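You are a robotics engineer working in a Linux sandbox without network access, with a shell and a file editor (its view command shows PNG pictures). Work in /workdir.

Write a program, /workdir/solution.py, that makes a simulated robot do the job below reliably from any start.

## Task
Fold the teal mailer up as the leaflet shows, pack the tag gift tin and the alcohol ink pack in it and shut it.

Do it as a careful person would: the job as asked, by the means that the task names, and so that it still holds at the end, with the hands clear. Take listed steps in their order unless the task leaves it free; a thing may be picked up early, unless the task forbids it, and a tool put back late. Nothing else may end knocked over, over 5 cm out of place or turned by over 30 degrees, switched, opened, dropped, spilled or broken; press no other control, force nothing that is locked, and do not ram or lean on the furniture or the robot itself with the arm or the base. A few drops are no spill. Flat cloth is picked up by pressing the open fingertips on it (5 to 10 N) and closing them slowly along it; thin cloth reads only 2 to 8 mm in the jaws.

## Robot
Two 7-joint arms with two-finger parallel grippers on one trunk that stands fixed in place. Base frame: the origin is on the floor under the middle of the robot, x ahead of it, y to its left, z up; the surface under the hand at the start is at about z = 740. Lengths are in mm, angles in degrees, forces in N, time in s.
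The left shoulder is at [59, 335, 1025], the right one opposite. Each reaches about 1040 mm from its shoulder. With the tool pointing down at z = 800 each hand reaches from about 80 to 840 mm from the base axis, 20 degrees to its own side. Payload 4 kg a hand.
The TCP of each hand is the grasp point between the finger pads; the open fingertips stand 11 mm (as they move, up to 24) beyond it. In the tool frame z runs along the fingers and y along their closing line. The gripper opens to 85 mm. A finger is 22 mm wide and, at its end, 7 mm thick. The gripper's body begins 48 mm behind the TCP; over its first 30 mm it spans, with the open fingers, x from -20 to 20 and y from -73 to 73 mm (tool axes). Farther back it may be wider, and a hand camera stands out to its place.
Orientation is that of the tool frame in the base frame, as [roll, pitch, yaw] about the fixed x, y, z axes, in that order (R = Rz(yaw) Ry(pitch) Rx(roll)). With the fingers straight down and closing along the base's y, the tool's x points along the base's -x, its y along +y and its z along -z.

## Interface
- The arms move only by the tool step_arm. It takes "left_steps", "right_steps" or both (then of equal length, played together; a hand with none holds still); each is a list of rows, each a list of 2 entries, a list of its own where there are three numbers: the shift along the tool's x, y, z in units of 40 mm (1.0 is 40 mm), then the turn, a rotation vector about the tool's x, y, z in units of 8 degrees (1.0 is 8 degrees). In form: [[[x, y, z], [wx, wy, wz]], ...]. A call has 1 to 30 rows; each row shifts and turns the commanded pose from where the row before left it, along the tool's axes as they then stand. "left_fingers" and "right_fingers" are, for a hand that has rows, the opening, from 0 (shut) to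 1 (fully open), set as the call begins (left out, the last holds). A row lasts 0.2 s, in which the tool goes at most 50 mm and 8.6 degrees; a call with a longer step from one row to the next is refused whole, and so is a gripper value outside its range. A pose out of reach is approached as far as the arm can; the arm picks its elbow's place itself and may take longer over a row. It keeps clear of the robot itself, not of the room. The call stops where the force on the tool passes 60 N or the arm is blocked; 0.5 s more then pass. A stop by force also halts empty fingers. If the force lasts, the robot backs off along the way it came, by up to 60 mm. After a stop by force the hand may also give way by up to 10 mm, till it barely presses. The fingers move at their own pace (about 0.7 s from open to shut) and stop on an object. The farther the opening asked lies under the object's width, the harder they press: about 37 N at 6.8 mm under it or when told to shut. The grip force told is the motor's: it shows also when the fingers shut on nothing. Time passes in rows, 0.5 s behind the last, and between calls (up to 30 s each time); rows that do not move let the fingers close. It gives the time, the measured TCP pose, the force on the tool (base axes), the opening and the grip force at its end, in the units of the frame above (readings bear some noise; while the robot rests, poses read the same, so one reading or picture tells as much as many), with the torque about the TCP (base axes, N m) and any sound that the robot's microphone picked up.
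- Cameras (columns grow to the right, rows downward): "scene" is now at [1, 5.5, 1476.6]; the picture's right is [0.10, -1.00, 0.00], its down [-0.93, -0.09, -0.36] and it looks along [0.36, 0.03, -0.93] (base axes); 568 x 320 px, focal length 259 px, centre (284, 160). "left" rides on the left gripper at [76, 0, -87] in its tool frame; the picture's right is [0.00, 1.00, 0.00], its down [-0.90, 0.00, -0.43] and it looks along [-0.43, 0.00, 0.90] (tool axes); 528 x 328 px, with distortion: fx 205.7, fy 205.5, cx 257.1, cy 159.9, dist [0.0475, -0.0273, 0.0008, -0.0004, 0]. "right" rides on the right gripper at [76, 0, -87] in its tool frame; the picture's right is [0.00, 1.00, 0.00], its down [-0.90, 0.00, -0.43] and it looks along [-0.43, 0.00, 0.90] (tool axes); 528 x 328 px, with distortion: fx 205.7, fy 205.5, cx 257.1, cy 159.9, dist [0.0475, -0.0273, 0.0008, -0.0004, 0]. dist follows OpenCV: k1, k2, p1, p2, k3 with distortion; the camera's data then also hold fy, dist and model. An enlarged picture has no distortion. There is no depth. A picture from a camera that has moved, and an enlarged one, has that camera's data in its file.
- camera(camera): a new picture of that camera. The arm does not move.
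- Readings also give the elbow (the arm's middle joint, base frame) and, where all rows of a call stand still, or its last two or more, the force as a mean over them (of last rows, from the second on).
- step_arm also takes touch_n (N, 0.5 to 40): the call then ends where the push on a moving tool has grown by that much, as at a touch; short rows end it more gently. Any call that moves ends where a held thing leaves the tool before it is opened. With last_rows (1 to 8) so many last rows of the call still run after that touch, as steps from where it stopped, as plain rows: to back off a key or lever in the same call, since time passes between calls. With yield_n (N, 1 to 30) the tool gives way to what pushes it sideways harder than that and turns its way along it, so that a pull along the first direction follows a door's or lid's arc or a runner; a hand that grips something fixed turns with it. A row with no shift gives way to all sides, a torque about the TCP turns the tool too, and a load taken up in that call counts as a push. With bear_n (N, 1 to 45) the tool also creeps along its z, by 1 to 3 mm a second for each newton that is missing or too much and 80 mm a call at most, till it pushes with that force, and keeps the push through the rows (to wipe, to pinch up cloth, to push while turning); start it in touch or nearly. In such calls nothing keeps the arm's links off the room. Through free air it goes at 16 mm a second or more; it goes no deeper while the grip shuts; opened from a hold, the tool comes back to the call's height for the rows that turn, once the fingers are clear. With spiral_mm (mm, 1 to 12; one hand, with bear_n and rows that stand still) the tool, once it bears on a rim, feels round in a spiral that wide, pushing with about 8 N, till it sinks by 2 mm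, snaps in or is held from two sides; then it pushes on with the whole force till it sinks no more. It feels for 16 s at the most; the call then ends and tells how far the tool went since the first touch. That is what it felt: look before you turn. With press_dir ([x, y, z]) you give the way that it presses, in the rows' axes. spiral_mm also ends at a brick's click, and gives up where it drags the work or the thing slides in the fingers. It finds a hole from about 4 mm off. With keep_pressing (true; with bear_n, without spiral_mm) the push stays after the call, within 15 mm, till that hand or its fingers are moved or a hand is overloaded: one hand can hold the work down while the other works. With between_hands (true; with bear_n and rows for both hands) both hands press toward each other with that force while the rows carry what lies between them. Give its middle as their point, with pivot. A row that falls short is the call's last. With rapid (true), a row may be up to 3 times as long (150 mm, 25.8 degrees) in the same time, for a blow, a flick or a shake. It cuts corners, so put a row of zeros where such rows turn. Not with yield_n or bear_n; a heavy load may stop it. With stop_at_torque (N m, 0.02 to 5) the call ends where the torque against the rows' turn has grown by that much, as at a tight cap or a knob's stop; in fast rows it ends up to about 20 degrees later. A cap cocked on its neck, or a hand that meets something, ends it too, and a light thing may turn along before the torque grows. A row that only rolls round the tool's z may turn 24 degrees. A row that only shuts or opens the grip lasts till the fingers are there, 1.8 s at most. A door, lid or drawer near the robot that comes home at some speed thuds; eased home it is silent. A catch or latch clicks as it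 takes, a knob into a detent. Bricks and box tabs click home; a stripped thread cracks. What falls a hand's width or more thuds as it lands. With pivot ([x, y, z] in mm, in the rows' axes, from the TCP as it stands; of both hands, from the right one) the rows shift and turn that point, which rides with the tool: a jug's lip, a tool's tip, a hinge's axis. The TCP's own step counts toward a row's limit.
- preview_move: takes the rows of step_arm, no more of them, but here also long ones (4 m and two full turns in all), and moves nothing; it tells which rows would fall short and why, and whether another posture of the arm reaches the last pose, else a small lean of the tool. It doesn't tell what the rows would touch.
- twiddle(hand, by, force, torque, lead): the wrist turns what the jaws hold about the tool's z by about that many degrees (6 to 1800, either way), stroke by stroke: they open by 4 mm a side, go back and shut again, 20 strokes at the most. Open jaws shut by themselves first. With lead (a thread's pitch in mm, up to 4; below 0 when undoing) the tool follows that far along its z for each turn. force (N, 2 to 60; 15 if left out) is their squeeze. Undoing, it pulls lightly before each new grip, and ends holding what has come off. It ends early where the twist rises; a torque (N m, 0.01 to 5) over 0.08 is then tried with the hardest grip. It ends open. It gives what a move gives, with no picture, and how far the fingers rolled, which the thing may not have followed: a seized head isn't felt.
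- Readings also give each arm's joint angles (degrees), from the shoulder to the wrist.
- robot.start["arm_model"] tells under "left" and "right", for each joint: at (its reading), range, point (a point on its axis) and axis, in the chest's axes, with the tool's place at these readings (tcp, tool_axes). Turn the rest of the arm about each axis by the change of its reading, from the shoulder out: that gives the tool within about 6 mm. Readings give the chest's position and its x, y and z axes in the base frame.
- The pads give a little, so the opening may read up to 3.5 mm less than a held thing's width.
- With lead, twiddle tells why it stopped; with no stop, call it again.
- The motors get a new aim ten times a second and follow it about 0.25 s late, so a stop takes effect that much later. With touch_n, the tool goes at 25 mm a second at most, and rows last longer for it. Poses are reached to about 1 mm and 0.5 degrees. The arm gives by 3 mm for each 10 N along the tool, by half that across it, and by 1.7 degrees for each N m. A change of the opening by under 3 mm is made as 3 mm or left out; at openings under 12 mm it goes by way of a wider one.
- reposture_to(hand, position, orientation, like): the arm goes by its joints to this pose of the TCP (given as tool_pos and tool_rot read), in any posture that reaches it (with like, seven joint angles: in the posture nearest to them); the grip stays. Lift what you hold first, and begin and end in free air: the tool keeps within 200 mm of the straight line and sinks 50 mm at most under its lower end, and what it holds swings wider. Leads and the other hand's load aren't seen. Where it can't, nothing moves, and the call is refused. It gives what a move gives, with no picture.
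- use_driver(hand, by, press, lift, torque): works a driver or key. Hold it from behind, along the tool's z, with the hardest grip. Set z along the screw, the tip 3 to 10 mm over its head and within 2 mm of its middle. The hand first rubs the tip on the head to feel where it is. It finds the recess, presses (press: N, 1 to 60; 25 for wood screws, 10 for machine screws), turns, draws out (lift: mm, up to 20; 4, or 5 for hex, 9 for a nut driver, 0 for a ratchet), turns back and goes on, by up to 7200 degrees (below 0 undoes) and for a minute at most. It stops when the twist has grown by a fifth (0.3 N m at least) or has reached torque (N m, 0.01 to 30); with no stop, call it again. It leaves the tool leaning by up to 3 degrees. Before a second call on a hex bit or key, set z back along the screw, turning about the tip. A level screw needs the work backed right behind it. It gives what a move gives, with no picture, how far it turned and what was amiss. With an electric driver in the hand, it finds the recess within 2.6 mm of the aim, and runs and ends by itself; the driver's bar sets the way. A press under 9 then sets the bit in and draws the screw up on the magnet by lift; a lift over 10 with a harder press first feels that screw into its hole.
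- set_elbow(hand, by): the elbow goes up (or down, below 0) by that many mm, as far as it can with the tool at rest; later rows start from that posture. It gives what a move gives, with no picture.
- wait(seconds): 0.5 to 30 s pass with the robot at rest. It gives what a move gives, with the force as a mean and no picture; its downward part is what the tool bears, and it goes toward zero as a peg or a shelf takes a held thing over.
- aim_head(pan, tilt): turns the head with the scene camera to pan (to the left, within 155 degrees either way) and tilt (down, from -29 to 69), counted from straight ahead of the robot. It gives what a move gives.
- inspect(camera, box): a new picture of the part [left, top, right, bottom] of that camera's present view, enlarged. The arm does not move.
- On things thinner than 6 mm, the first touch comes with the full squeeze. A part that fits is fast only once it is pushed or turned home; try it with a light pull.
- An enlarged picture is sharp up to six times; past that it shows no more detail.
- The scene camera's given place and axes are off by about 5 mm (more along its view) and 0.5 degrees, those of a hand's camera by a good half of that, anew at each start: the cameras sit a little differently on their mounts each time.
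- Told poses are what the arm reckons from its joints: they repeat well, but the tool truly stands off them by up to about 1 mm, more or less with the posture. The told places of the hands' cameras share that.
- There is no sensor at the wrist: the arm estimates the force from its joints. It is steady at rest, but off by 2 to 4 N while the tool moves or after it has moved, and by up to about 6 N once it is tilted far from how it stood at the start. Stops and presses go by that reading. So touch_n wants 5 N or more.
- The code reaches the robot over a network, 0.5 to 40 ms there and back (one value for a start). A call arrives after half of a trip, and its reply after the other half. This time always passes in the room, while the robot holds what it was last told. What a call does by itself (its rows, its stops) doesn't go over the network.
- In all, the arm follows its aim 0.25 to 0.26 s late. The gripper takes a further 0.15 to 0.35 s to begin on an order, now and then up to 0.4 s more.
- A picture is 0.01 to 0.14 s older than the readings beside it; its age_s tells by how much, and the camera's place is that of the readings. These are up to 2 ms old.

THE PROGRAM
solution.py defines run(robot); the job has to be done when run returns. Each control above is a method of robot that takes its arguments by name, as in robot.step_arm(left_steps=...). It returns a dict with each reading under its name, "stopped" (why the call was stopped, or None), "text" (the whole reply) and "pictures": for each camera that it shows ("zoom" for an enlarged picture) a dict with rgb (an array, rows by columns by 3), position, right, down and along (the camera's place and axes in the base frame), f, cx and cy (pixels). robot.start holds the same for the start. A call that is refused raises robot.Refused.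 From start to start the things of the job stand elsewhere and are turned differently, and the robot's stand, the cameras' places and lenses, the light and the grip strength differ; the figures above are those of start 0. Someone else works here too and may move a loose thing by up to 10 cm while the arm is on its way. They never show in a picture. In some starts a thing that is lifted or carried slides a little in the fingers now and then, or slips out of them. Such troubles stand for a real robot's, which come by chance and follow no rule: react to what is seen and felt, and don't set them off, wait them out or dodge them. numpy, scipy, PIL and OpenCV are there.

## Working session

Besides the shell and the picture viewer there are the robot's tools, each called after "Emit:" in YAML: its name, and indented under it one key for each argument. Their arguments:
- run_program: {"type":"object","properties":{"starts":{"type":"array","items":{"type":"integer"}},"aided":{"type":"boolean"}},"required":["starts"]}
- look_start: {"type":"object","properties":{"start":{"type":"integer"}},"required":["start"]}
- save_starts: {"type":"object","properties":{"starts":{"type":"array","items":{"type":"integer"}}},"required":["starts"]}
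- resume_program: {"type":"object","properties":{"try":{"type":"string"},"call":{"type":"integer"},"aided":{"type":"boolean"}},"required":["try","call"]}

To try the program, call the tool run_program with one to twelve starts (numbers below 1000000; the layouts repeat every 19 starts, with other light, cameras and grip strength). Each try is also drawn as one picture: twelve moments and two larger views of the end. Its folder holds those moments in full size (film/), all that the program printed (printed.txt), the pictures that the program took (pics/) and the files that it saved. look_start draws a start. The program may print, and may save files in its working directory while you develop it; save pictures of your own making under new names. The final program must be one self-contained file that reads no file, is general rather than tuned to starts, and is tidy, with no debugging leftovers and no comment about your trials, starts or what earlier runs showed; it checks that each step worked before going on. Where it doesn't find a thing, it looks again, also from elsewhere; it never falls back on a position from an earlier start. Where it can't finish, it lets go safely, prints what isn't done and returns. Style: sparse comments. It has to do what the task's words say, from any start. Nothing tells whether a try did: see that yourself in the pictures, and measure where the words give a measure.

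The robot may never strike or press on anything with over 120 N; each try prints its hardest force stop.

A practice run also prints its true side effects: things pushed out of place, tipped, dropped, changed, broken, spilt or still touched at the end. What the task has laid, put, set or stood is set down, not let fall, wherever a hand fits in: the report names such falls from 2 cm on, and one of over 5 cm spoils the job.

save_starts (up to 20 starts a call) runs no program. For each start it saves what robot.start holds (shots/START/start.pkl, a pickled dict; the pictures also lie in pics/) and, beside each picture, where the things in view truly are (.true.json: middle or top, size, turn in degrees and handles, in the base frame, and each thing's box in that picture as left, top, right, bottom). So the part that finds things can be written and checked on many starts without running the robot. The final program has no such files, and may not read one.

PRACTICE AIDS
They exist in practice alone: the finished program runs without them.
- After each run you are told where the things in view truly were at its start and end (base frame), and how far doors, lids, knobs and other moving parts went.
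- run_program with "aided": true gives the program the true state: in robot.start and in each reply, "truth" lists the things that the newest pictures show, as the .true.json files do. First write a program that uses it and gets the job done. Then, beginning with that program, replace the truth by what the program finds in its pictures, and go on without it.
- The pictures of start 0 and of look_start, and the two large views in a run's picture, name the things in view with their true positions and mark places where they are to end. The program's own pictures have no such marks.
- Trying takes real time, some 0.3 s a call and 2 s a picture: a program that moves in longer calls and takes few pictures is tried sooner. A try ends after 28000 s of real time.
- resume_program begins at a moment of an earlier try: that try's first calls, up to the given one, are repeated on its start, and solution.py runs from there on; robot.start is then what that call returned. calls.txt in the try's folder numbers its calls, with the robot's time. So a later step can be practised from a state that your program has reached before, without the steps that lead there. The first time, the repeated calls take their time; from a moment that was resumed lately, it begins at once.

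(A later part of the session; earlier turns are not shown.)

Emit:
run_program:
  starts: [7,11,13,14,15,16,17,18]
  aided: true

```text
start 7: the program ran to its end; ended at 765 s after 512 calls; force stops 0; side effects: none; picture: runs/082_start7/film.png
truly, at the start (base frame, mm): teal mailer middle [414.0, -1.0, 741.0], turned -135.0 degrees; tag gift tin middle [366.0, 387.0, 748.0], turned 106.0 degrees; teal mailer inside top [417.0, -4.0, 743.0], turned -135.0 degrees; alcohol ink pack middle [348.0, -377.0, 754.0], turned 85.0 degrees; teal mailer left front ear middle [431.0, 144.0, 741.0], turned to -0.0 degrees (shut 90.0, open 0.0); teal mailer left inner wall middle [557.0, 143.0, 741.0], turned to 0.0 degrees (shut 90.0, open 0.0); teal mailer right back ear middle [397.0, -146.0, 741.0], turned to 0.0 degrees (shut 90.0, open 0.0); teal mailer left wall top middle [531.0, 117.0, 741.0], turned to 0.0 degrees (shut 90.0, open 0.0); teal mailer right lid wing middle [467.0, -205.0, 741.0], turned to 0.0 degrees (shut 90.0, open 0.0); teal mailer back wall middle [479.0, -65.0, 741.0], turned to -0.0 degrees (shut 90.0, open 0.0); teal mailer left outer wall middle [504.0, 90.0, 741.0], turned to -0.0 degrees (shut 90.0, open 0.0); teal mailer lid middle [542.0, -128.0, 741.0], turned to -0.0 degrees (shut 90.0, open 0.0); teal mailer right outer wall middle [324.0, -92.0, 741.0], turned to -0.0 degrees (shut 90.0, open 0.0); teal mailer right wall top middle [297.0, -119.0, 741.0], turned to 0.0 degrees (shut 90.0, open 0.0); teal mailer right inner wall middle [271.0, -146.0, 741.0], turned to 0.0 degrees (shut 90.0, open 0.0); teal mailer tuck flap middle [603.0, -188.0, 741.0], turned to -0.0 degrees (shut 90.0, open 0.0)
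truly, at the end (base frame, mm): teal mailer middle [485.0, 3.0, 741.0], turned -91.0 degrees; teal mailer left wall top middle [487.0, 93.0, 811.0], turned to 84.6 degrees (shut 90.0, open 0.0); teal mailer right wall top middle [483.0, -87.0, 811.0], turned to 86.8 degrees (shut 90.0, open 0.0); teal mailer left outer wall middle [487.0, 97.0, 776.0], turned to 89.7 degrees (shut 90.0, open 0.0); teal mailer right outer wall middle [482.0, -90.0, 776.0], turned to 89.6 degrees (shut 90.0, open 0.0); teal mailer left lid wing middle [488.0, 86.0, 783.0], turned to 88.1 degrees (shut 90.0, open 0.0); teal mailer right lid wing middle [485.0, -80.0, 783.0], turned to 88.1 degrees (shut 90.0, open 0.0); teal mailer left inner wall middle [487.0, 90.0, 777.0], turned to 95.8 degrees (shut 90.0, open 0.0); teal mailer right inner wall middle [483.0, -84.0, 777.0], turned to 93.6 degrees (shut 90.0, open 0.0); teal mailer lid middle [485.0, 3.0, 808.0], turned to 91.5 degrees (shut 90.0, open 0.0); teal mailer front wall middle [428.0, 5.0, 776.0], turned to 89.5 degrees (shut 90.0, open 0.0); teal mailer tuck flap middle [431.0, 5.0, 775.0], turned to 88.1 degrees (shut 90.0, open 0.0); teal mailer back wall middle [541.0, 2.0, 776.0], turned to 90.7 degrees (shut 90.0, open 0.0); mailer leaflet middle [805.0, -71.0, 873.0], turned -81.0 degrees
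truly, parts that move: teal mailer left front ear turns from 90 (shut) to 0 (open) degrees: -0 at the start, -47.5 to 147.5 on the way, 89.5 at the end; teal mailer left inner wall turns from 90 (shut) to 0 (open) degrees: 0 at the start, 0 to 154.3 on the way, 95.8 at the end; teal mailer right back ear turns from 90 (shut) to 0 (open) degrees: 0 at the start, -32.2 to 144.4 on the way, 89.5 at the end; teal mailer left wall top turns from 90 (shut) to 0 (open) degrees: 0 at the start, -0.7 to 89.4 on the way, 84.6 at the end; teal mailer right lid wing turns from 90 (shut) to 0 (open) degrees: 0 at the start, -1.1 to 94.3 on the way, 88.1 at the end; teal mailer back wall turns from 90 (shut) to 0 (open) degrees: -0 at the start, -0 to 149.3 on the way, 90.7 at the end; teal mailer left outer wall turns from 90 (shut) to 0 (open) degrees: -0 at the start, -3.1 to 90.5 on the way, 89.7 at the end; teal mailer lid turns from 90 (shut) to 0 (open) degrees: -0 at the start, -9.5 to 91.5 on the way, 91.5 at the end

start 11: the program ran to its end; ended at 1152 s after 779 calls; force stops 0; side effects: none; picture: runs/082_start11/film.png
truly, at the start (base frame, mm): teal mailer middle [475.0, 105.0, 741.0], turned -61.0 degrees; tag gift tin middle [412.0, 453.0, 748.0], turned -84.0 degrees; teal mailer inside top [479.0, 107.0, 743.0], turned -61.0 degrees; alcohol ink pack middle [415.0, -292.0, 754.0], turned 117.0 degrees; teal mailer left lid wing middle [580.0, 287.0, 741.0], turned to 0.0 degrees (shut 90.0, open 0.0); teal mailer left back ear middle [497.0, 249.0, 741.0], turned to 0.0 degrees (shut 90.0, open 0.0); teal mailer lid middle [633.0, 193.0, 741.0], turned to -0.0 degrees (shut 90.0, open 0.0); teal mailer left wall top middle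 [394.0, 250.0, 741.0], turned to 0.0 degrees (shut 90.0, open 0.0); teal mailer right front ear middle [453.0, -39.0, 741.0], turned to -0.0 degrees (shut 90.0, open 0.0); teal mailer left outer wall middle [413.0, 217.0, 741.0], turned to -0.0 degrees (shut 90.0, open 0.0); teal mailer left inner wall middle [376.0, 282.0, 741.0], turned to 0.0 degrees (shut 90.0, open 0.0); teal mailer back wall middle [555.0, 150.0, 741.0], turned to -0.0 degrees (shut 90.0, open 0.0); teal mailer tuck flap middle [707.0, 235.0, 741.0], turned to -0.0 degrees (shut 90.0, open 0.0); teal mailer right wall top middle [556.0, -40.0, 741.0], turned to 0.0 degrees (shut 90.0, open 0.0); teal mailer right outer wall middle [538.0, -7.0, 741.0], turned to -0.0 degrees (shut 90.0, open 0.0); teal mailer right inner wall middle [574.0, -72.0, 741.0], turned to 0.0 degrees (shut 90.0, open 0.0)
truly, at the end (base frame, mm): teal mailer middle [466.0, 1.0, 741.0], turned -88.0 degrees; tag gift tin middle [412.0, 453.0, 748.0], turned -84.0 degrees; teal mailer inside top [470.0, 1.0, 743.0], turned -88.0 degrees; alcohol ink pack middle [418.0, -341.0, 754.0], turned 180.0 degrees; teal mailer left lid wing middle [523.0, 111.0, 865.0], turned to 0.4 degrees (shut 90.0, open 0.0); teal mailer right lid wing middle [531.0, -104.0, 865.0], turned to 0.6 degrees (shut 90.0, open 0.0); teal mailer left inner wall middle [458.0, 204.0, 742.0], turned to 0.1 degrees (shut 90.0, open 0.0); teal mailer tuck flap middle [531.0, 3.0, 951.0], turned to 0.1 degrees (shut 90.0, open 0.0); teal mailer left wall top middle [460.0, 167.0, 742.0], turned to -0.2 degrees (shut 90.0, open 0.0); teal mailer right inner wall middle [474.0, -202.0, 742.0], turned to 0.0 degrees (shut 90.0, open 0.0); teal mailer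 left front ear middle [430.0, 92.0, 776.0], turned to 84.6 degrees (shut 90.0, open 0.0); teal mailer left back ear middle [495.0, 95.0, 776.0], turned to 82.9 degrees (shut 90.0, open 0.0); teal mailer right wall top middle [472.0, -165.0, 742.0], turned to -0.0 degrees (shut 90.0, open 0.0); teal mailer right front ear middle [437.0, -92.0, 776.0], turned to 84.7 degrees (shut 90.0, open 0.0); teal mailer left outer wall middle [461.0, 129.0, 742.0], turned to 0.1 degrees (shut 90.0, open 0.0); teal mailer right back ear middle [502.0, -91.0, 776.0], turned to 82.6 degrees (shut 90.0, open 0.0)
truly, parts that move: teal mailer left lid wing turns from 90 (shut) to 0 (open) degrees: 0 at the start, 0 to 0.9 on the way, 0.4 at the end; teal mailer left back ear turns from 90 (shut) to 0 (open) degrees: 0 at the start, -36.8 to 144.5 on the way, 82.9 at the end; teal mailer lid turns from 90 (shut) to 0 (open) degrees: -0 at the start, -6.3 to 13.4 on the way, -0.6 at the end; teal mailer left wall top turns from 90 (shut) to 0 (open) degrees: 0 at the start, -0.6 to 0.4 on the way, -0.2 at the end; teal mailer right front ear turns from 90 (shut) to 0 (open) degrees: -0 at the start, -33.8 to 147.9 on the way, 84.7 at the end; teal mailer left outer wall turns from 90 (shut) to 0 (open) degrees: -0 at the start, -1.2 to 0.7 on the way, 0.1 at the end; teal mailer left inner wall turns from 90 (shut) to 0 (open) degrees: 0 at the start, 0 to 0.7 on the way, 0.1 at the end; teal mailer back wall turns from 90 (shut) to 0 (open) degrees: -0 at the start, -0 to 150.3 on the way, 87.9 at the end
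Not done: the right side, the left side, packing the alcohol ink pack, packing the tag gift tin, the wings, shutting the lid (the right inner panel does not come up).

start 13: the program ran to its end; ended at 727 s after 491 calls; force stops 0; side effects: none; picture: runs/082_start13/film.png
truly, at the start (base frame, mm): teal mailer middle [523.0, 114.0, 741.0], turned -58.0 degrees; tag gift tin middle [503.0, 381.0, 748.0], turned -147.0 degrees; teal mailer inside top [527.0, 116.0, 743.0], turned -58.0 degrees; alcohol ink pack middle [549.0, -365.0, 754.0], turned 62.0 degrees; teal mailer right front ear middle [509.0, -32.0, 741.0], turned to -0.0 degrees (shut 90.0, open 0.0); teal mailer left inner wall middle [415.0, 285.0, 741.0], turned to 0.0 degrees (shut 90.0, open 0.0); teal mailer left wall top middle [434.0, 254.0, 741.0], turned to 0.0 degrees (shut 90.0, open 0.0); teal mailer left outer wall middle [455.0, 222.0, 741.0], turned to -0.0 degrees (shut 90.0, open 0.0); teal mailer left back ear middle [537.0, 259.0, 741.0], turned to 0.0 degrees (shut 90.0, open 0.0); teal mailer front wall middle [447.0, 65.0, 741.0], turned to 0.0 degrees (shut 90.0, open 0.0); teal mailer left front ear middle [386.0, 163.0, 741.0], turned to -0.0 degrees (shut 90.0, open 0.0); teal mailer right wall top middle [612.0, -27.0, 741.0], turned to 0.0 degrees (shut 90.0, open 0.0); teal mailer right outer wall middle [592.0, 5.0, 741.0], turned to -0.0 degrees (shut 90.0, open 0.0); teal mailer right inner wall middle [632.0, -58.0, 741.0], turned to 0.0 degrees (shut 90.0, open 0.0); teal mailer left lid wing middle [618.0, 301.0, 741.0], turned to 0.0 degrees (shut 90.0, open 0.0); teal mailer back wall middle [600.0, 162.0, 741.0], turned to -0.0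 degrees (shut 90.0, open 0.0)
truly, at the end (base frame, mm): teal mailer middle [472.0, 3.0, 741.0], turned -91.0 degrees; teal mailer left wall top middle [474.0, 93.0, 811.0], turned to 84.8 degrees (shut 90.0, open 0.0); teal mailer right wall top middle [470.0, -87.0, 811.0], turned to 86.1 degrees (shut 90.0, open 0.0); teal mailer left outer wall middle [474.0, 97.0, 776.0], turned to 89.7 degrees (shut 90.0, open 0.0); teal mailer right outer wall middle [470.0, -90.0, 776.0], turned to 89.7 degrees (shut 90.0, open 0.0); teal mailer left lid wing middle [476.0, 86.0, 783.0], turned to 88.3 degrees (shut 90.0, open 0.0); teal mailer right lid wing middle [472.0, -80.0, 783.0], turned to 88.2 degrees (shut 90.0, open 0.0); teal mailer right front ear middle [439.0, -86.0, 775.0], turned to 89.5 degrees (shut 90.0, open 0.0); teal mailer left inner wall middle [474.0, 90.0, 777.0], turned to 95.3 degrees (shut 90.0, open 0.0); teal mailer right inner wall middle [470.0, -84.0, 777.0], turned to 94.1 degrees (shut 90.0, open 0.0); teal mailer lid middle [473.0, 3.0, 809.0], turned to 91.5 degrees (shut 90.0, open 0.0); teal mailer tuck flap middle [418.0, 4.0, 776.0], turned to 88.1 degrees (shut 90.0, open 0.0); teal mailer front wall middle [415.0, 5.0, 776.0], turned to 90.0 degrees (shut 90.0, open 0.0); teal mailer back wall middle [528.0, 2.0, 776.0], turned to 90.4 degrees (shut 90.0, open 0.0)
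truly, parts that move: teal mailer right front ear turns from 90 (shut) to 0 (open) degrees: -0 at the start, -38.1 to 148 on the way, 89.5 at the end; teal mailer left inner wall turns from 90 (shut) to 0 (open) degrees: 0 at the start, 0 to 154.4 on the way, 95.3 at the end; teal mailer left wall top turns from 90 (shut) to 0 (open) degrees: 0 at the start, -0.6 to 89.5 on the way, 84.8 at the end; teal mailer left outer wall turns from 90 (shut) to 0 (open) degrees: -0 at the start, -2.8 to 90.5 on the way, 89.7 at the end; teal mailer left back ear turns from 90 (shut) to 0 (open) degrees: 0 at the start, -40 to 144.3 on the way, 89.5 at the end; teal mailer front wall turns from 90 (shut) to 0 (open) degrees: 0 at the start, 0 to 149.5 on the way, 90 at the end; teal mailer left front ear turns from 90 (shut) to 0 (open) degrees: -0 at the start, -38.1 to 148.3 on the way, 89.5 at the end; teal mailer right wall top turns from 90 (shut) to 0 (open) degrees: 0 at the start, -0.3 to 89.3 on the way, 86.1 at the end

start 14: the program ran to its end; ended at 814 s after 544 calls; force stops 0; side effects: none; picture: runs/082_start14/film.png
truly, at the start (base frame, mm): teal mailer middle [501.0, -71.0, 742.0], turned -169.0 degrees; tag gift tin middle [496.0, 270.0, 748.0], turned -32.0 degrees; teal mailer inside top [501.0, -75.0, 743.0], turned -169.0 degrees; alcohol ink pack middle [393.0, -383.0, 754.0], turned -28.0 degrees; teal mailer right lid wing middle [428.0, -268.0, 741.0], turned to 0.0 degrees (shut 90.0, open 0.0); teal mailer lid middle [534.0, -248.0, 741.0], turned to 0.0 degrees (shut 90.0, open 0.0); teal mailer tuck flap middle [549.0, -333.0, 742.0], turned to 0.0 degrees (shut 90.0, open 0.0); teal mailer right back ear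 middle [404.0, -180.0, 742.0], turned to -0.0 degrees (shut 90.0, open 0.0); teal mailer back wall middle [517.0, -160.0, 742.0], turned to -0.0 degrees (shut 90.0, open 0.0); teal mailer left lid wing middle [639.0, -228.0, 742.0], turned to 0.0 degrees (shut 90.0, open 0.0); teal mailer right outer wall middle [375.0, -94.0, 742.0], turned to 0.0 degrees (shut 90.0, open 0.0); teal mailer left back ear middle [630.0, -138.0, 742.0], turned to 0.0 degrees (shut 90.0, open 0.0); teal mailer right wall top middle [338.0, -101.0, 742.0], turned to -0.0 degrees (shut 90.0, open 0.0); teal mailer front wall middle [484.0, 18.0, 742.0], turned to -0.0 degrees (shut 90.0, open 0.0); teal mailer right inner wall middle [301.0, -108.0, 742.0], turned to -0.0 degrees (shut 90.0, open 0.0); teal mailer right front ear middle [371.0, -4.0, 742.0], turned to -0.0 degrees (shut 90.0, open 0.0)
truly, at the end (base frame, mm): teal mailer middle [478.0, 6.0, 741.0], turned -90.0 degrees; teal mailer left wall top middle [478.0, 96.0, 811.0], turned to 83.8 degrees (shut 90.0, open 0.0); teal mailer right wall top middle [478.0, -84.0, 811.0], turned to 85.7 degrees (shut 90.0, open 0.0); teal mailer left outer wall middle [478.0, 100.0, 776.0], turned to 89.7 degrees (shut 90.0, open 0.0); teal mailer left front ear middle [446.0, 96.0, 775.0], turned to 89.5 degrees (shut 90.0, open 0.0); teal mailer left lid wing middle [480.0, 89.0, 783.0], turned to 88.1 degrees (shut 90.0, open 0.0); teal mailer left inner wall middle [478.0, 93.0, 777.0], turned to 96.6 degrees (shut 90.0, open 0.0); teal mailer right outer wall middle [478.0, -87.0, 776.0], turned to 89.7 degrees (shut 90.0, open 0.0); teal mailer right front ear middle [446.0, -84.0, 775.0], turned to 89.5 degrees (shut 90.0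, open 0.0); teal mailer right lid wing middle [480.0, -77.0, 783.0], turned to 88.1 degrees (shut 90.0, open 0.0); teal mailer right inner wall middle [478.0, -81.0, 777.0], turned to 94.7 degrees (shut 90.0, open 0.0); teal mailer lid middle [479.0, 6.0, 809.0], turned to 91.5 degrees (shut 90.0, open 0.0); teal mailer tuck flap middle [424.0, 6.0, 776.0], turned to 88.1 degrees (shut 90.0, open 0.0); teal mailer front wall middle [421.0, 6.0, 776.0], turned to 90.0 degrees (shut 90.0, open 0.0); teal mailer back wall middle [534.0, 6.0, 776.0], turned to 90.4 degrees (shut 90.0, open 0.0)
truly, parts that move: teal mailer right lid wing turns from 90 (shut) to 0 (open) degrees: 0 at the start, 0 to 94.7 on the way, 88.1 at the end; teal mailer lid turns from 90 (shut) to 0 (open) degrees: 0 at the start, -5.8 to 91.5 on the way, 91.5 at the end; teal mailer tuck flap turns from 90 (shut) to 0 (open) degrees: 0 at the start, -0.5 to 109.7 on the way, 88.1 at the end; teal mailer right back ear turns from 90 (shut) to 0 (open) degrees: -0 at the start, -28.5 to 144.2 on the way, 89.5 at the end; teal mailer back wall turns from 90 (shut) to 0 (open) degrees: -0 at the start, -0 to 148.4 on the way, 90.4 at the end; teal mailer left lid wing turns from 90 (shut) to 0 (open) degrees: 0 at the start, 0 to 94.2 on the way, 88.1 at the end; teal mailer right outer wall turns from 90 (shut) to 0 (open) degrees: 0 at the start, -1.3 to 90.4 on the way, 89.7 at the end; teal mailer left back ear turns from 90 (shut) to 0 (open) degrees: 0 at the start, -28.5 to 144.3 on the way, 89.5 at the end

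start 15: the program ran to its end; ended at 751 s after 508 calls; force stops 0; side effects: none; picture: runs/082_start15/film.png
truly, at the start (base frame, mm): teal mailer middle [580.0, 77.0, 741.0], turned 150.0 degrees; tag gift tin middle [503.0, 342.0, 748.0], turned 158.0 degrees; teal mailer inside top [578.0, 74.0, 743.0], turned 150.0 degrees; alcohol ink pack middle [488.0, -371.0, 754.0], turned 67.0 degrees; teal mailer left lid wing middle [583.0, -132.0, 741.0], turned to 0.0 degrees (shut 90.0, open 0.0); teal mailer tuck flap middle [447.0, -153.0, 741.0], turned to -0.0 degrees (shut 90.0, open 0.0); teal mailer lid middle [490.0, -79.0, 741.0], turned to -0.0 degrees (shut 90.0, open 0.0); teal mailer right front ear middle [525.0, 213.0, 741.0], turned to -0.0 degrees (shut 90.0, open 0.0); teal mailer right wall top middle [436.0, 160.0, 741.0], turned to 0.0 degrees (shut 90.0, open 0.0); teal mailer right inner wall middle [404.0, 179.0, 741.0], turned to 0.0 degrees (shut 90.0, open 0.0); teal mailer right outer wall middle [469.0, 141.0, 741.0], turned to -0.0 degrees (shut 90.0, open 0.0); teal mailer left back ear middle [635.0, -58.0, 741.0], turned to 0.0 degrees (shut 90.0, open 0.0); teal mailer back wall middle [534.0, -2.0, 741.0], turned to -0.0 degrees (shut 90.0, open 0.0); teal mailer right lid wing middle [396.0, -25.0, 741.0], turned to 0.0 degrees (shut 90.0, open 0.0); teal mailer front wall middle [625.0, 156.0, 741.0], turned to 0.0 degrees (shut 90.0, open 0.0); teal mailer right back ear middle [435.0, 57.0, 741.0], turned to 0.0 degrees (shut 90.0, open 0.0)
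truly, at the end (base frame, mm): teal mailer middle [480.0, 5.0, 741.0], turned -90.0 degrees; teal mailer left wall top middle [479.0, 95.0, 811.0], turned to 84.7 degrees (shut 90.0, open 0.0); teal mailer right wall top middle [480.0, -86.0, 811.0], turned to 86.0 degrees (shut 90.0, open 0.0); teal mailer left outer wall middle [479.0, 98.0, 776.0], turned to 89.6 degrees (shut 90.0, open 0.0); teal mailer left front ear middle [448.0, 94.0, 775.0], turned to 89.5 degrees (shut 90.0, open 0.0); teal mailer left lid wing middle [481.0, 87.0, 783.0], turned to 89.0 degrees (shut 90.0, open 0.0); teal mailer left inner wall middle [479.0, 91.0, 777.0], turned to 94.8 degrees (shut 90.0, open 0.0); teal mailer right outer wall middle [480.0, -89.0, 776.0], turned to 89.6 degrees (shut 90.0, open 0.0); teal mailer right front ear middle [449.0, -86.0, 775.0], turned to 89.5 degrees (shut 90.0, open 0.0); teal mailer right lid wing middle [482.0, -78.0, 783.0], turned to 89.0 degrees (shut 90.0, open 0.0); teal mailer right inner wall middle [480.0, -82.0, 777.0], turned to 93.6 degrees (shut 90.0, open 0.0); teal mailer lid middle [481.0, 5.0, 809.0], turned to 91.5 degrees (shut 90.0, open 0.0); teal mailer tuck flap middle [426.0, 4.0, 776.0], turned to 88.1 degrees (shut 90.0, open 0.0); teal mailer front wall middle [423.0, 4.0, 776.0], turned to 90.0 degrees (shut 90.0, open 0.0); teal mailer back wall middle [536.0, 5.0, 776.0], turned to 90.4 degrees (shut 90.0, open 0.0)
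truly, parts that move: teal mailer left lid wing turns from 90 (shut) to 0 (open) degrees: 0 at the start, -0.6 to 95 on the way, 89 at the end; teal mailer tuck flap turns from 90 (shut) to 0 (open) degrees: -0 at the start, -0.1 to 108.9 on the way, 88.1 at the end; teal mailer lid turns from 90 (shut) to 0 (open) degrees: -0 at the start, -6.8 to 91.5 on the way, 91.5 at the end; teal mailer right front ear turns from 90 (shut) to 0 (open) degrees: -0 at the start, -38.4 to 147.9 on the way, 89.5 at the end; teal mailer right wall top turns from 90 (shut) to 0 (open) degrees: 0 at the start, -0.4 to 88.9 on the way, 86 at the end; teal mailer right inner wall turns from 90 (shut) to 0 (open) degrees: 0 at the start, 0 to 154.3 on the way, 93.6 at the end; teal mailer right outer wall turns from 90 (shut) to 0 (open) degrees: -0 at the start, -0.9 to 90.4 on the way, 89.6 at the end; teal mailer left back ear turns from 90 (shut) to 0 (open) degrees: 0 at the start, -31.9 to 144.3 on the way, 89.5 at the end

start 16: the program ran to its end; ended at 802 s after 549 calls; force stops 0; side effects: none; picture: runs/082_start16/film.png
truly, at the start (base frame, mm): teal mailer middle [515.0, 68.0, 741.0], turned -135.0 degrees; tag gift tin middle [531.0, 330.0, 748.0], turned 116.0 degrees; teal mailer inside top [518.0, 65.0, 743.0], turned -135.0 degrees; alcohol ink pack middle [556.0, -318.0, 754.0], turned 101.0 degrees; teal mailer left front ear middle [532.0, 213.0, 741.0], turned to -0.0 degrees (shut 90.0, open 0.0); teal mailer front wall middle [451.0, 132.0, 741.0], turned to 0.0 degrees (shut 90.0, open 0.0); teal mailer left outer wall middle [605.0, 159.0, 741.0], turned to -0.0 degrees (shut 90.0, open 0.0); teal mailer right lid wing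 middle [567.0, -135.0, 741.0], turned to 0.0 degrees (shut 90.0, open 0.0); teal mailer left wall top middle [632.0, 186.0, 741.0], turned to 0.0 degrees (shut 90.0, open 0.0); teal mailer right back ear middle [498.0, -77.0, 741.0], turned to 0.0 degrees (shut 90.0, open 0.0); teal mailer left inner wall middle [658.0, 212.0, 741.0], turned to 0.0 degrees (shut 90.0, open 0.0); teal mailer right inner wall middle [372.0, -76.0, 741.0], turned to 0.0 degrees (shut 90.0, open 0.0); teal mailer right wall top middle [398.0, -50.0, 741.0], turned to 0.0 degrees (shut 90.0, open 0.0); teal mailer right front ear middle [370.0, 49.0, 741.0], turned to -0.0 degrees (shut 90.0, open 0.0); teal mailer right outer wall middle [425.0, -23.0, 741.0], turned to -0.0 degrees (shut 90.0, open 0.0); teal mailer left back ear middle [660.0, 87.0, 741.0], turned to 0.0 degrees (shut 90.0, open 0.0)
truly, at the end (base frame, mm): teal mailer right wall top middle [487.0, -88.0, 811.0], turned to 85.7 degrees (shut 90.0, open 0.0); teal mailer left wall top middle [488.0, 92.0, 811.0], turned to 84.3 degrees (shut 90.0, open 0.0); teal mailer right outer wall middle [487.0, -92.0, 776.0], turned to 89.6 degrees (shut 90.0, open 0.0); teal mailer right front ear middle [456.0, -88.0, 775.0], turned to 89.5 degrees (shut 90.0, open 0.0); teal mailer left front ear middle [456.0, 92.0, 775.0], turned to 89.5 degrees (shut 90.0, open 0.0); teal mailer left outer wall middle [488.0, 95.0, 776.0], turned to 89.7 degrees (shut 90.0, open 0.0); teal mailer right lid wing middle [489.0, -81.0, 783.0], turned to 88.4 degrees (shut 90.0, open 0.0); teal mailer left lid wing middle [490.0, 85.0, 783.0], turned to 88.1 degrees (shut 90.0, open 0.0); teal mailer right inner wall middle [487.0, -85.0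, 777.0], turned to 94.4 degrees (shut 90.0, open 0.0); teal mailer left inner wall middle [488.0, 89.0, 777.0], turned to 96.1 degrees (shut 90.0, open 0.0); teal mailer lid middle [488.0, 2.0, 809.0], turned to 91.5 degrees (shut 90.0, open 0.0); teal mailer tuck flap middle [434.0, 2.0, 776.0], turned to 88.1 degrees (shut 90.0, open 0.0); teal mailer front wall middle [431.0, 2.0, 776.0], turned to 89.9 degrees (shut 90.0, open 0.0); teal mailer back wall middle [544.0, 1.0, 776.0], turned to 90.5 degrees (shut 90.0, open 0.0)
truly, parts that move: teal mailer left front ear turns from 90 (shut) to 0 (open) degrees: -0 at the start, -43.2 to 148.1 on the way, 89.5 at the end; teal mailer front wall turns from 90 (shut) to 0 (open) degrees: 0 at the start, 0 to 150.8 on the way, 89.9 at the end; teal mailer left outer wall turns from 90 (shut) to 0 (open) degrees: -0 at the start, -3.2 to 90.5 on the way, 89.7 at the end; teal mailer right lid wing turns from 90 (shut) to 0 (open) degrees: 0 at the start, 0 to 95.9 on the way, 88.4 at the end; teal mailer left wall top turns from 90 (shut) to 0 (open) degrees: 0 at the start, -0.6 to 88.9 on the way, 84.3 at the end; teal mailer right back ear turns from 90 (shut) to 0 (open) degrees: 0 at the start, -31 to 144.5 on the way, 89.5 at the end; teal mailer left inner wall turns from 90 (shut) to 0 (open) degrees: 0 at the start, 0 to 154.3 on the way, 96.1 at the end; teal mailer right inner wall turns from 90 (shut) to 0 (open) degrees: 0 at the start, 0 to 154.3 on the way, 94.4 at the end

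start 17: the program ran to its end; ended at 815 s after 555 calls; force stops 0; side effects: none; picture: runs/082_start17/film.png
truly, at the start (base frame, mm): teal mailer middle [477.0, -61.0, 741.0], turned -166.0 degrees; tag gift tin middle [439.0, 183.0, 748.0], turned 88.0 degrees; teal mailer inside top [478.0, -65.0, 743.0], turned -166.0 degrees; alcohol ink pack middle [472.0, -430.0, 754.0], turned 8.0 degrees; teal mailer lid middle [520.0, -236.0, 741.0], turned to -0.0 degrees (shut 90.0, open 0.0); teal mailer front wall middle [455.0, 27.0, 741.0], turned to 0.0 degrees (shut 90.0, open 0.0); teal mailer right lid wing middle [416.0, -262.0, 741.0], turned to 0.0 degrees (shut 90.0, open 0.0); teal mailer tuck flap middle [541.0, -320.0, 741.0], turned to -0.0 degrees (shut 90.0, open 0.0); teal mailer back wall middle [499.0, -150.0, 741.0], turned to -0.0 degrees (shut 90.0, open 0.0); teal mailer left front ear middle [567.0, 53.0, 741.0], turned to -0.0 degrees (shut 90.0, open 0.0); teal mailer right back ear middle [387.0, -176.0, 741.0], turned to 0.0 degrees (shut 90.0, open 0.0); teal mailer right front ear middle [344.0, -2.0, 741.0], turned to -0.0 degrees (shut 90.0, open 0.0); teal mailer left lid wing middle [625.0, -210.0, 741.0], turned to 0.0 degrees (shut 90.0, open 0.0); teal mailer left back ear middle [610.0, -121.0, 741.0], turned to 0.0 degrees (shut 90.0, open 0.0); teal mailer right outer wall middle [353.0, -92.0, 741.0], turned to -0.0 degrees (shut 90.0, open 0.0); mailer leaflet middle [778.0, -193.0, 873.0], turned -108.0 degrees
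truly, at the end (base frame, mm): teal mailer middle [463.0, -3.0, 741.0], turned -93.0 degrees; teal mailer right wall top middle [459.0, -93.0, 811.0], turned to 86.5 degrees (shut 90.0, open 0.0); teal mailer left wall top middle [467.0, 87.0, 811.0], turned to 85.0 degrees (shut 90.0, open 0.0); teal mailer right outer wall middle [459.0, -97.0, 776.0], turned to 89.6 degrees (shut 90.0, open 0.0); teal mailer right lid wing middle [461.0, -86.0, 783.0], turned to 88.6 degrees (shut 90.0, open 0.0); teal mailer right inner wall middle [459.0, -90.0, 777.0], turned to 93.4 degrees (shut 90.0, open 0.0); teal mailer right front ear middle [428.0, -92.0, 775.0], turned to 89.5 degrees (shut 90.0, open 0.0); teal mailer left outer wall middle [467.0, 90.0, 776.0], turned to 89.6 degrees (shut 90.0, open 0.0); teal mailer left front ear middle [436.0, 88.0, 775.0], turned to 89.5 degrees (shut 90.0, open 0.0); teal mailer left lid wing middle [469.0, 79.0, 783.0], turned to 88.7 degrees (shut 90.0, open 0.0); teal mailer left inner wall middle [467.0, 83.0, 777.0], turned to 94.9 degrees (shut 90.0, open 0.0); teal mailer lid middle [464.0, -3.0, 808.0], turned to 91.5 degrees (shut 90.0, open 0.0); teal mailer tuck flap middle [410.0, -1.0, 775.0], turned to 88.1 degrees (shut 90.0, open 0.0); teal mailer front wall middle [406.0, -1.0, 776.0], turned to 89.5 degrees (shut 90.0, open 0.0); teal mailer back wall middle [519.0, -6.0, 776.0], turned to 90.6 degrees (shut 90.0, open 0.0); mailer leaflet middle [778.0, -193.0, 873.0], turned -108.0 degrees
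truly, parts that move: teal mailer lid turns from 90 (shut) to 0 (open) degrees: -0 at the start, -9 to 91.5 on the way, 91.5 at the end; teal mailer front wall turns from 90 (shut) to 0 (open) degrees: 0 at the start, 0 to 150.9 on the way, 89.5 at the end; teal mailer right lid wing turns from 90 (shut) to 0 (open) degrees: 0 at the start, -1.2 to 94.6 on the way, 88.6 at the end; teal mailer tuck flap turns from 90 (shut) to 0 (open) degrees: -0 at the start, -0 to 113.2 on the way, 88.1 at the end; teal mailer back wall turns from 90 (shut) to 0 (open) degrees: -0 at the start, -0 to 149.9 on the way, 90.6 at the end; teal mailer left front ear turns from 90 (shut) to 0 (open) degrees: -0 at the start, -43.7 to 147.5 on the way, 89.5 at the end; teal mailer right back ear turns from 90 (shut) to 0 (open) degrees: 0 at the start, -34.8 to 144.7 on the way, 89.5 at the end; teal mailer right front ear turns from 90 (shut) to 0 (open) degrees: -0 at the start, -43.7 to 147.7 on the way, 89.5 at the end

start 18: the program ran to its end; ended at 779 s after 518 calls; force stops 0; side effects: none; picture: runs/082_start18/film.png
truly, at the start (base frame, mm): teal mailer middle [422.0, -121.0, 741.0], turned -68.0 degrees; tag gift tin middle [517.0, 280.0, 748.0], turned -142.0 degrees; teal mailer inside top [426.0, -119.0, 743.0], turned -68.0 degrees; alcohol ink pack middle [480.0, -449.0, 754.0], turned -75.0 degrees; teal mailer right inner wall middle [498.0, -309.0, 741.0], turned to 0.0 degrees (shut 90.0, open 0.0); teal mailer right wall top middle [484.0, -275.0, 741.0], turned to 0.0 degrees (shut 90.0, open 0.0); teal mailer right outer wall middle [470.0, -240.0, 741.0], turned to -0.0 degrees (shut 90.0, open 0.0); teal mailer right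 front ear middle [382.0, -261.0, 741.0], turned to -0.0 degrees (shut 90.0, open 0.0); teal mailer right back ear middle [548.0, -194.0, 741.0], turned to 0.0 degrees (shut 90.0, open 0.0); teal mailer left lid wing middle [549.0, 46.0, 741.0], turned to 0.0 degrees (shut 90.0, open 0.0); teal mailer left back ear middle [462.0, 19.0, 741.0], turned to 0.0 degrees (shut 90.0, open 0.0); teal mailer right lid wing middle [629.0, -153.0, 741.0], turned to 0.0 degrees (shut 90.0, open 0.0); teal mailer lid middle [589.0, -53.0, 741.0], turned to -0.0 degrees (shut 90.0, open 0.0); teal mailer front wall middle [338.0, -155.0, 741.0], turned to 0.0 degrees (shut 90.0, open 0.0); teal mailer tuck flap middle [669.0, -21.0, 741.0], turned to -0.0 degrees (shut 90.0, open 0.0); teal mailer back wall middle [506.0, -87.0, 741.0], turned to -0.0 degrees (shut 90.0, open 0.0)
truly, at the end (base frame, mm): teal mailer middle [476.0, 2.0, 741.0], turned -92.0 degrees; teal mailer left wall top middle [480.0, 92.0, 811.0], turned to 84.9 degrees (shut 90.0, open 0.0); teal mailer right wall top middle [472.0, -88.0, 811.0], turned to 85.9 degrees (shut 90.0, open 0.0); teal mailer left outer wall middle [480.0, 95.0, 776.0], turned to 89.6 degrees (shut 90.0, open 0.0); teal mailer right outer wall middle [472.0, -91.0, 776.0], turned to 89.6 degrees (shut 90.0, open 0.0); teal mailer left lid wing middle [481.0, 85.0, 783.0], turned to 88.4 degrees (shut 90.0, open 0.0); teal mailer right lid wing middle [474.0, -81.0, 783.0], turned to 88.7 degrees (shut 90.0, open 0.0); teal mailer right front ear middle [441.0, -87.0, 775.0], turned to 89.5 degrees (shut 90.0, open 0.0); teal mailer left inner wall middle [479.0, 89.0, 777.0], turned to 95.1 degrees (shut 90.0, open 0.0);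 teal mailer right inner wall middle [472.0, -85.0, 777.0], turned to 93.9 degrees (shut 90.0, open 0.0); teal mailer lid middle [477.0, 2.0, 809.0], turned to 91.5 degrees (shut 90.0, open 0.0); teal mailer tuck flap middle [422.0, 4.0, 776.0], turned to 88.1 degrees (shut 90.0, open 0.0); teal mailer front wall middle [419.0, 4.0, 776.0], turned to 89.9 degrees (shut 90.0, open 0.0); teal mailer back wall middle [532.0, 0.0, 776.0], turned to 90.4 degrees (shut 90.0, open 0.0)
truly, parts that move: teal mailer right inner wall turns from 90 (shut) to 0 (open) degrees: 0 at the start, 0 to 154.3 on the way, 93.9 at the end; teal mailer right wall top turns from 90 (shut) to 0 (open) degrees: 0 at the start, -0.5 to 89.2 on the way, 85.9 at the end; teal mailer right outer wall turns from 90 (shut) to 0 (open) degrees: -0 at the start, -0.8 to 90.5 on the way, 89.6 at the end; teal mailer right front ear turns from 90 (shut) to 0 (open) degrees: -0 at the start, -34 to 147.9 on the way, 89.5 at the end; teal mailer right back ear turns from 90 (shut) to 0 (open) degrees: 0 at the start, -37.8 to 144.2 on the way, 89.5 at the end; teal mailer left lid wing turns from 90 (shut) to 0 (open) degrees: 0 at the start, -0.3 to 94 on the way, 88.4 at the end; teal mailer left back ear turns from 90 (shut) to 0 (open) degrees: 0 at the start, -37.8 to 144.5 on the way, 89.5 at the end; teal mailer right lid wing turns from 90 (shut) to 0 (open) degrees: 0 at the start, -0.1 to 95.7 on the way, 88.7 at the end
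```

```bash
cd /workdir; dev/lg - "STUCK|TEXT|ELBOW|NEAR|REFUSED|== end|stays|contains|item " | grep -v "click, click"
```

```text
#### 082_start11
 ELBOW t=4.4 left [215.1 479. 1386.]
 item alcohol ink pack [414.9 -289.6] 117 err [-0.1 2.4] 0
 stays 0.98 q0.93 [0.1 0.7 0.]
 item alcohol ink pack [415.1 -288.9] 117 err [0.1 3.1] 0
STUCK the right inner panel does not come up
STUCK the right inner panel does not come up
STUCK the right inner panel does not come up
STUCK the right inner panel does not come up
STUCK the right inner panel does not come up
Not done: the right side, the left side, packing the alcohol ink pack, packing the tag gift tin, the wings, shutting the lid (the right inner panel does not come up).
#### 082_start13
 ELBOW t=4.8 left [215. 479.9 1386.1]
 contains alcohol ink pack 0.0
 item alcohol ink pack [548.2 -365.3] 62 err [-0.8 -0.3] -0
 stays 0.97 q0.93 [0.2 -0.2 0.]
 item alcohol ink pack [548.4 -365.5] 62 err [-0.6 -0.5] -0
 TEXT t=571.2 heard: thud
 TEXT t=571.2 stopped in row 12 (right hand): the held thing left the tool; the commanded pose is now the measured one
STUCK stopped in row 12 (right hand): the held thing left the tool; the commanded pose is now the measured one
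 contains alcohol ink pack 0.0
 item alcohol ink pack [472.9 -366.2] 143 err [0.9 0.8] -0
 stays 0.98 q0.93 [0.5 -0. 0.]
 item alcohol ink pack [473.4 -366.2] 143 err [1.4 0.8] -0
 contains alcohol ink pack 0.65
 contains tag gift tin 0.08
 item tag gift tin [502.8 380.9] 34 err [-0.2 -0.1] 1
 stays 0.94 q0.45 [2. 0.5 0.]
 item tag gift tin [504.8 381.3] 33 err [1.8 0.3] 0
 contains tag gift tin 0.73
== end t=726.7
#### 082_start14
 ELBOW t=3.8 right [238.9 -510.1 1360.]
 item tag gift tin [495. 272.2] 148 err [-1. 2.2] 0
 stays 0.92 q0.49 [-1.4 -1.1 0.]
 item tag gift tin [493.5 271.1] 148 err [-2.5 1.1] -0
 ELBOW t=350.2 left [350. 472. 1295.2]
 contains alcohol ink pack 0.0
 item alcohol ink pack [393.2 -381.7] 152 err [0.2 1.3] 0
 stays 0.97 q0.93 [-0.3 0.2 0.]
 item alcohol ink pack [393. -381.5] 152 err [-0. 1.5] 0
 contains alcohol ink pack 0.72
 contains tag gift tin 0.07
 item tag gift tin [501.8 338.2] 180 err [-1.2 -0.8] -0
 stays 0.92 q0.48 [-2. 1. 0.]
 item tag gift tin [499.8 339.2] 180 err [-3.2 0.2] -0
 contains tag gift tin 0.71
== end t=813.7
#### 082_start15
 ELBOW t=157.9 left [230. 475.1 1381.]
 contains alcohol ink pack 0.0
 item alcohol ink pack [487.2 -372.1] 67 err [-0.8 -1.1] 0
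 stays 1.00 q0.83 [0.5 -0. 0.]
 item alcohol ink pack [487.7 -372.1] 68 err [-0.3 -1.1] 1
 contains alcohol ink pack 0.76
 contains tag gift tin 0.08
 item tag gift tin [501.4 342.6] 158 err [-1.6 0.6] -0
 stays 0.96 q0.66 [-0.5 0.3 0.]
 item tag gift tin [500.9 342.9] 159 err [-2.1 0.9] 1
 contains tag gift tin 0.75
== end t=751.2
#### 082_start16
 item alcohol ink pack [556.2 -318.5] 101 err [0.2 -0.5] 0
 stays 0.98 q0.92 [-0.1 0.3 0.]
 item alcohol ink pack [556.1 -318.2] 101 err [0.1 -0.2] 0
 item tag gift tin [532.7 331.9] 116 err [1.7 1.9] -0
 stays 0.93 q0.45 [0. 0.7 0.]
 item tag gift tin [532.7 332.7] 116 err [1.7 2.7] 0
 contains alcohol ink pack 0.0
 item alcohol ink pack [565. -336.7] -1 err [1. -0.7] -1
 stays 0.96 q0.82 [-0.3 0.3 0.]
 item alcohol ink pack [564.7 -336.4] -1 err [0.7 -0.4] -1
 contains alcohol ink pack 0.77
 contains tag gift tin 0.08
 item tag gift tin [545.8 338.9] 0 err [3.8 -1.1] 0
 stays 0.22 q0.00 [0. 0. 0.]
 item tag gift tin [582.8 307.] -1 err [-2.2 -1.] -1
 item tag gift tin [584.3 308.5] 180 err [-0.7 0.5] 0
 stays 0.92 q0.45 [3.9 -0.3 0.]
 item tag gift tin [588.2 308.2] 180 err [3.2 0.2] 0
 contains tag gift tin 0.7
== end t=802.4
#### 082_start17
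 item tag gift tin [440.9 181.6] 88 err [1.9 -1.4] -0
 stays 0.91 q0.47 [-1.5 5.1 0.]
 item tag gift tin [439.4 186.7] 88 err [0.4 3.7] 0
 ELBOW t=253.3 right [407. -477. 1212.]
 ELBOW t=365.6 left [352. 483.9 1285.]
 TEXT t=394.9 left hand out of reach, approached as far as the arm can: row 3 (row 3: the arm would meet the robot's body; short by 30.0 mm and 0.0 degrees)
STUCK a hand could not reach its place
 contains alcohol ink pack 0.0
 item alcohol ink pack [472.2 -431.5] 8 err [0.2 -1.5] -0
 stays 0.95 q0.75 [0. -0. 0.]
 item alcohol ink pack [472.2 -431.5] 8 err [0.2 -1.5] 0
 contains alcohol ink pack 0.83
 contains tag gift tin 0.09
 item tag gift tin [446.9 337.7] 181 err [1.9 -2.3] 1
 stays 0.92 q0.45 [0.8 0.8 0.]
 item tag gift tin [447.7 338.5] 180 err [2.7 -1.5] 0
 contains tag gift tin 0.63
== end t=815.4
#### 082_start18
 item tag gift tin [518.9 278.8] 38 err [1.9 -1.2] 0
 stays 0.93 q0.44 [2.1 0.5 0.]
 item tag gift tin [521. 279.3] 38 err [4. -0.7] 0
 contains alcohol ink pack 0.0
 item alcohol ink pack [480.6 -448.3] 105 err [0.6 0.7] 0
 stays 0.98 q0.92 [-0.1 0.6 0.]
 item alcohol ink pack [480.5 -447.6] 105 err [0.5 1.4] 0
 ELBOW t=642.1 right [210.1 -473.9 1391.1]
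 contains alcohol ink pack 0.71
 contains tag gift tin 0.07
 item tag gift tin [523.7 338.] 0 err [1.7 -3.] 0
 stays 0.94 q0.49 [-0.1 0.9 0.]
 item tag gift tin [523.6 338.9] 0 err [1.6 -2.1] 0
 contains tag gift tin 0.74
== end t=779.0
#### 082_start7
 ELBOW t=332.2 left [356. 480. 1283.]
 contains alcohol ink pack 0.0
 item alcohol ink pack [350.1 -377.4] 85 err [2.1 -0.4] -0
 stays 0.75 q0.24 [14.8 -2.2 0.]
 item alcohol ink pack [433.5 -384.9] 91 err [2.5 -0.9] -0
 item alcohol ink pack [433.1 -384.6] 91 err [2.1 -0.6] -0
 stays 0.97 q0.94 [0.1 -0.7 0.]
 item alcohol ink pack [433.2 -385.3] 91 err [2.2 -1.3] -0
 contains alcohol ink pack 0.77
 contains tag gift tin 0.08
 item tag gift tin [370.1 390.7] 106 err [4.1 3.7] 0
 stays 0.91 q0.44 [-0.5 -0.2 0.]
 item tag gift tin [369.5 390.5] 104 err [3.5 3.5] -2
 contains tag gift tin 0.75
== end t=765.2
```

```bash
cd /workdir; grep -A26 "== the right side" runs/082_start11/log.txt | cut -c1-200; grep -E "pry " runs/082_start11/log.txt | head -12;  grep -E "mounts|V1 " runs/08[02]_start11/log.txt; echo; grep -B12 -A22 "STUCK" runs/082_start17/log.txt | cut -c1-200
```

```text
== the right side t=421.8
  V31 t=435 q0.90 (466 3 -87.4) err -2 1 -0.4
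hold t=439.6 | l e[ 0.4  3.3 11.4] F[-5.5 -3.3 22.5] w0.0 j41,109
  V32 t=441 q0.89 (466 3 -87.6) err -2 1 -0.6
  pry right inner dz 1.8 up 0.4 lag 8.6 depth 4.4
 >> pried t=451.6 LFE=85 M[1.3 2.  1. ] y-87 t0 | r e[-0.4 -0.   0.5] F[ 0.6 -1.  -1.4]
  V33 t=453 q0.90 (466 3 -87.6) err -2 1 -0.6
  pry right inner dz 1.3 up 0.4 lag 8.3 depth 4.7
 >> pried t=461.4  M[1.1 1.9 1. ] y-87 t0 | r e[-0.3 -0.   0. ] F[-0.6 -0.9 -0.6]
  V34 t=463 q0.92 (466 3 -87.6) err -2 1 -0.6
  pry right inner dz -0.5 up 0.3 lag 10.5 depth 2.5
 >> pried t=471.1 RIW=10 RWT=10 M[0.  1.9 1. ] y-88 t0 | r e[ 5.5 -0.2  0.2] F[11.2  0.3  1.4]
  V35 t=473 q0.87 (466 4 -87.6) err -2 1 0.4
  pry right inner dz 1.8 up 0.1 lag 8.4 depth 4.6
 >> pried t=483.1 RIW=0.6 RWT=0.4 M[0.7 1.9 1. ] y-88 t0 | r e[-0.9 -0.2 -0.2] F[ 1.6 -0.7 -1.4]
  V36 t=485 q0.88 (466 4 -87.7) err -2 1 0.3
  pry right inner dz 1.7 up 0.3 lag 8.5 depth 4.5
 >> pried t=494.8  M[0.6 1.9 1. ] y-88 t0 | r e[-0.6 -0.   0.1] F[-0.5 -0.1 -1.3]
  V37 t=496 q0.88 (466 4 -87.7) err -2 1 0.3
  pry right inner dz 1.8 up 0.1 lag 8.2 depth 4.8
 >> pried t=504.9  M[0.7 1.8 1. ] y-88 t0 | r e[-1.  -0.1  0.3] F[ 0.5 -0.2 -1.8]
  V38 t=506 q0.88 (466 3 -87.7) err -2 0 0.3
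  pry right inner dz 1.7 up 0.1 lag 8.1 depth 4.9
 >> pried t=516.7  M[0.5 1.9 1. ] y-88 t0 | r e[-0.3 -0.3  0.2] F[ 1.2 -0.7 -1.9]
  V39 t=518 q0.88 (466 3 -87.7) err -2 0 0.3
  pry right inner dz 1.7 up 0.1 lag 8.1 depth 4.9
 >> pried t=528.6  M[0.4 1.7 1. ] y-88 t0 | r e[-1.5 -0.2  0.5] F[-0.1  1.2 -0.9]
  pry back dz -0.3 up 0.1 lag 6.5 depth 1.5
  pry back dz -0.5 up -0.2 lag 7.0 depth 1.0
  pry back dz -0.6 up 0.3 lag 6.8 depth 1.2
  pry back dz -0.8 up 0.5 lag 6.7 depth 1.3
  pry front dz -0.4 up 0.0 lag 4.6 depth 9.4
  pry front dz -0.1 up -0.5 lag 4.4 depth 9.6
  pry front dz -0.1 up -0.2 lag 4.6 depth 9.4
  pry front dz -0.3 up -0.2 lag 4.7 depth 9.3
  pry front dz -0.3 up -0.1 lag 4.8 depth 9.2
  pry right inner dz 1.8 up 0.4 lag 8.6 depth 4.4
  pry right inner dz 1.3 up 0.4 lag 8.3 depth 4.7
  pry right inner dz -0.5 up 0.3 lag 10.5 depth 2.5
runs/080_start11/log.txt:  V1 t=8 q0.97 (474 105 -60.8) err -1 -0 0.2
runs/080_start11/log.txt:  mounts [ 0.3  0.4  2.1  0.1  0.1 -0.1] [-2.2 -0.9  2.3 -0.3 -0.1 -0.1] [-0.7  1.3 -1.5  0.3  0.1 -0. ]
runs/082_start11/log.txt:  V1 t=10 q0.97 (473 105 -60.8) err -2 0 0.2
runs/082_start11/log.txt:  mounts [ 0.5  0.8  1.7  0.1  0.1 -0.1] [-1.6 -0.8  2.1 -0.3 -0.2 -0.1] [-0.1  1.2 -1.8  0.3  0.   0. ]

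   J left [-20  30 -27  95  -8  62  97] el [ 255  408 1390]
  ELBOW t=365.6 left [ 352.   483.9 1285. ]
  pinch left back ear 2.7
   J left [-20  59 -33  92 -17  46 116] el [ 395  462 1242]
  set_elbow t=369.5 1.6 s [-0.1  0.1  0.3  0.   0.3  0.1]
   J left [ -9  55 -13  93 -38  53 132] el [ 397  389 1270]
   J left [-21  50 -28 118 -71  20 147] el [ 358  453 1295]
  set_elbow t=373.2 1.2 s [ 0.4  0.3  0.3  0.1 -0.   0.1]
   J left [-12  47 -15 119 -79  29 153] el [ 360  402 1311]
 >> over t=382.7 LBE=144 LID=-7 RFE=85 M[-0.5 -1.   2. ] y-89 t0 | l e[-1.8 -1.1  1.4] F[-7.4 -0.5 -0.4]
  pinch left back ear 3.2
  TEXT t=394.9 left hand out of reach, approached as far as the arm can: row 3 (row 3: the arm would meet the robot's body; short by 30.0 mm and 0.0 degrees)
STUCK a hand could not reach its place
  V30 t=402 q0.86 (451 1 -88.8) err 1 -0 0.2 LBE=75/84
   J left [  -6   13  -18   99 -175  -68  165] el [ 155  345 1435]
  reposture 10.6 s
   J left [ -3  13 -14  99   3  68  78] el [ 156  340 1434]
  V31 t=419 q0.94 (451 0 -89.0) err 1 -1 0.0
hold t=423.2 | r e[0.3 0.9 6.3] F[ 3.6 -0.6 13.9] w0.0 j24,64
  pinch left front ear 2.7
 >> over t=433.5 LBE=83 LFE=147 M[-0.8  1.9  2. ] y-90 t0 | l e[-3.6  0.7 -0.1] F[-7.9  1.8  1.9]
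  pinch left front ear 2.7
  V32 t=449 q0.96 (453 -0 -89.7) err 0 -0 0.3 LFE=84/85 LBE=85/83
== the right side t=449.0
  V33 t=462 q0.95 (453 -0 -89.7) err 0 -0 0.3
hold t=467.0 | l e[-0.1  1.3 10.6] F[-4.1 -1.4 19.7] w0.0 j40,109
  V34 t=469 q0.87 (453 0 -89.7) err 0 0 0.3
  pry right inner dz -0.8 up -0.1 lag 6.8 depth 6.2
 >> pried t=479.0 LFE=85 LID=-0.8 RIW=44 RWT=11 M[-0.9 -0.1  1. ] y-90 t0 | r e[3.8 0.6 3.2] F[7.3 0.7 7.3]
  V35 t=481 q0.85 (453 0 -89.9) err 0 -1 0.1 RIW=16/17
 >> 180 t=486.1 RIW=154 RWT=26 M[-0.6 -0.2  1. ] y-90 t0 | r e[-1.6  0.4  5.9] F[ 0.3 -1.4 12.3]
  V36 t=494 q0.85 (453 0 -89.9) err 0 0 0.1 RWT=10/12 RIW=94/91
  V37 t=495 q0.84 (453 1 -89.9) err 0 1 0.1
  pry right wall dz -0.8 up -0.2 lag 4.4 depth 6.6
 >> pried t=505.0 BW=87 RIW=92 ROW=49 RWT=14 M[ 0.6 -0.1  1. ] y-90 t0 | r e[3.2 0.2 1.9] F[6.5 2.2 6. ]
```

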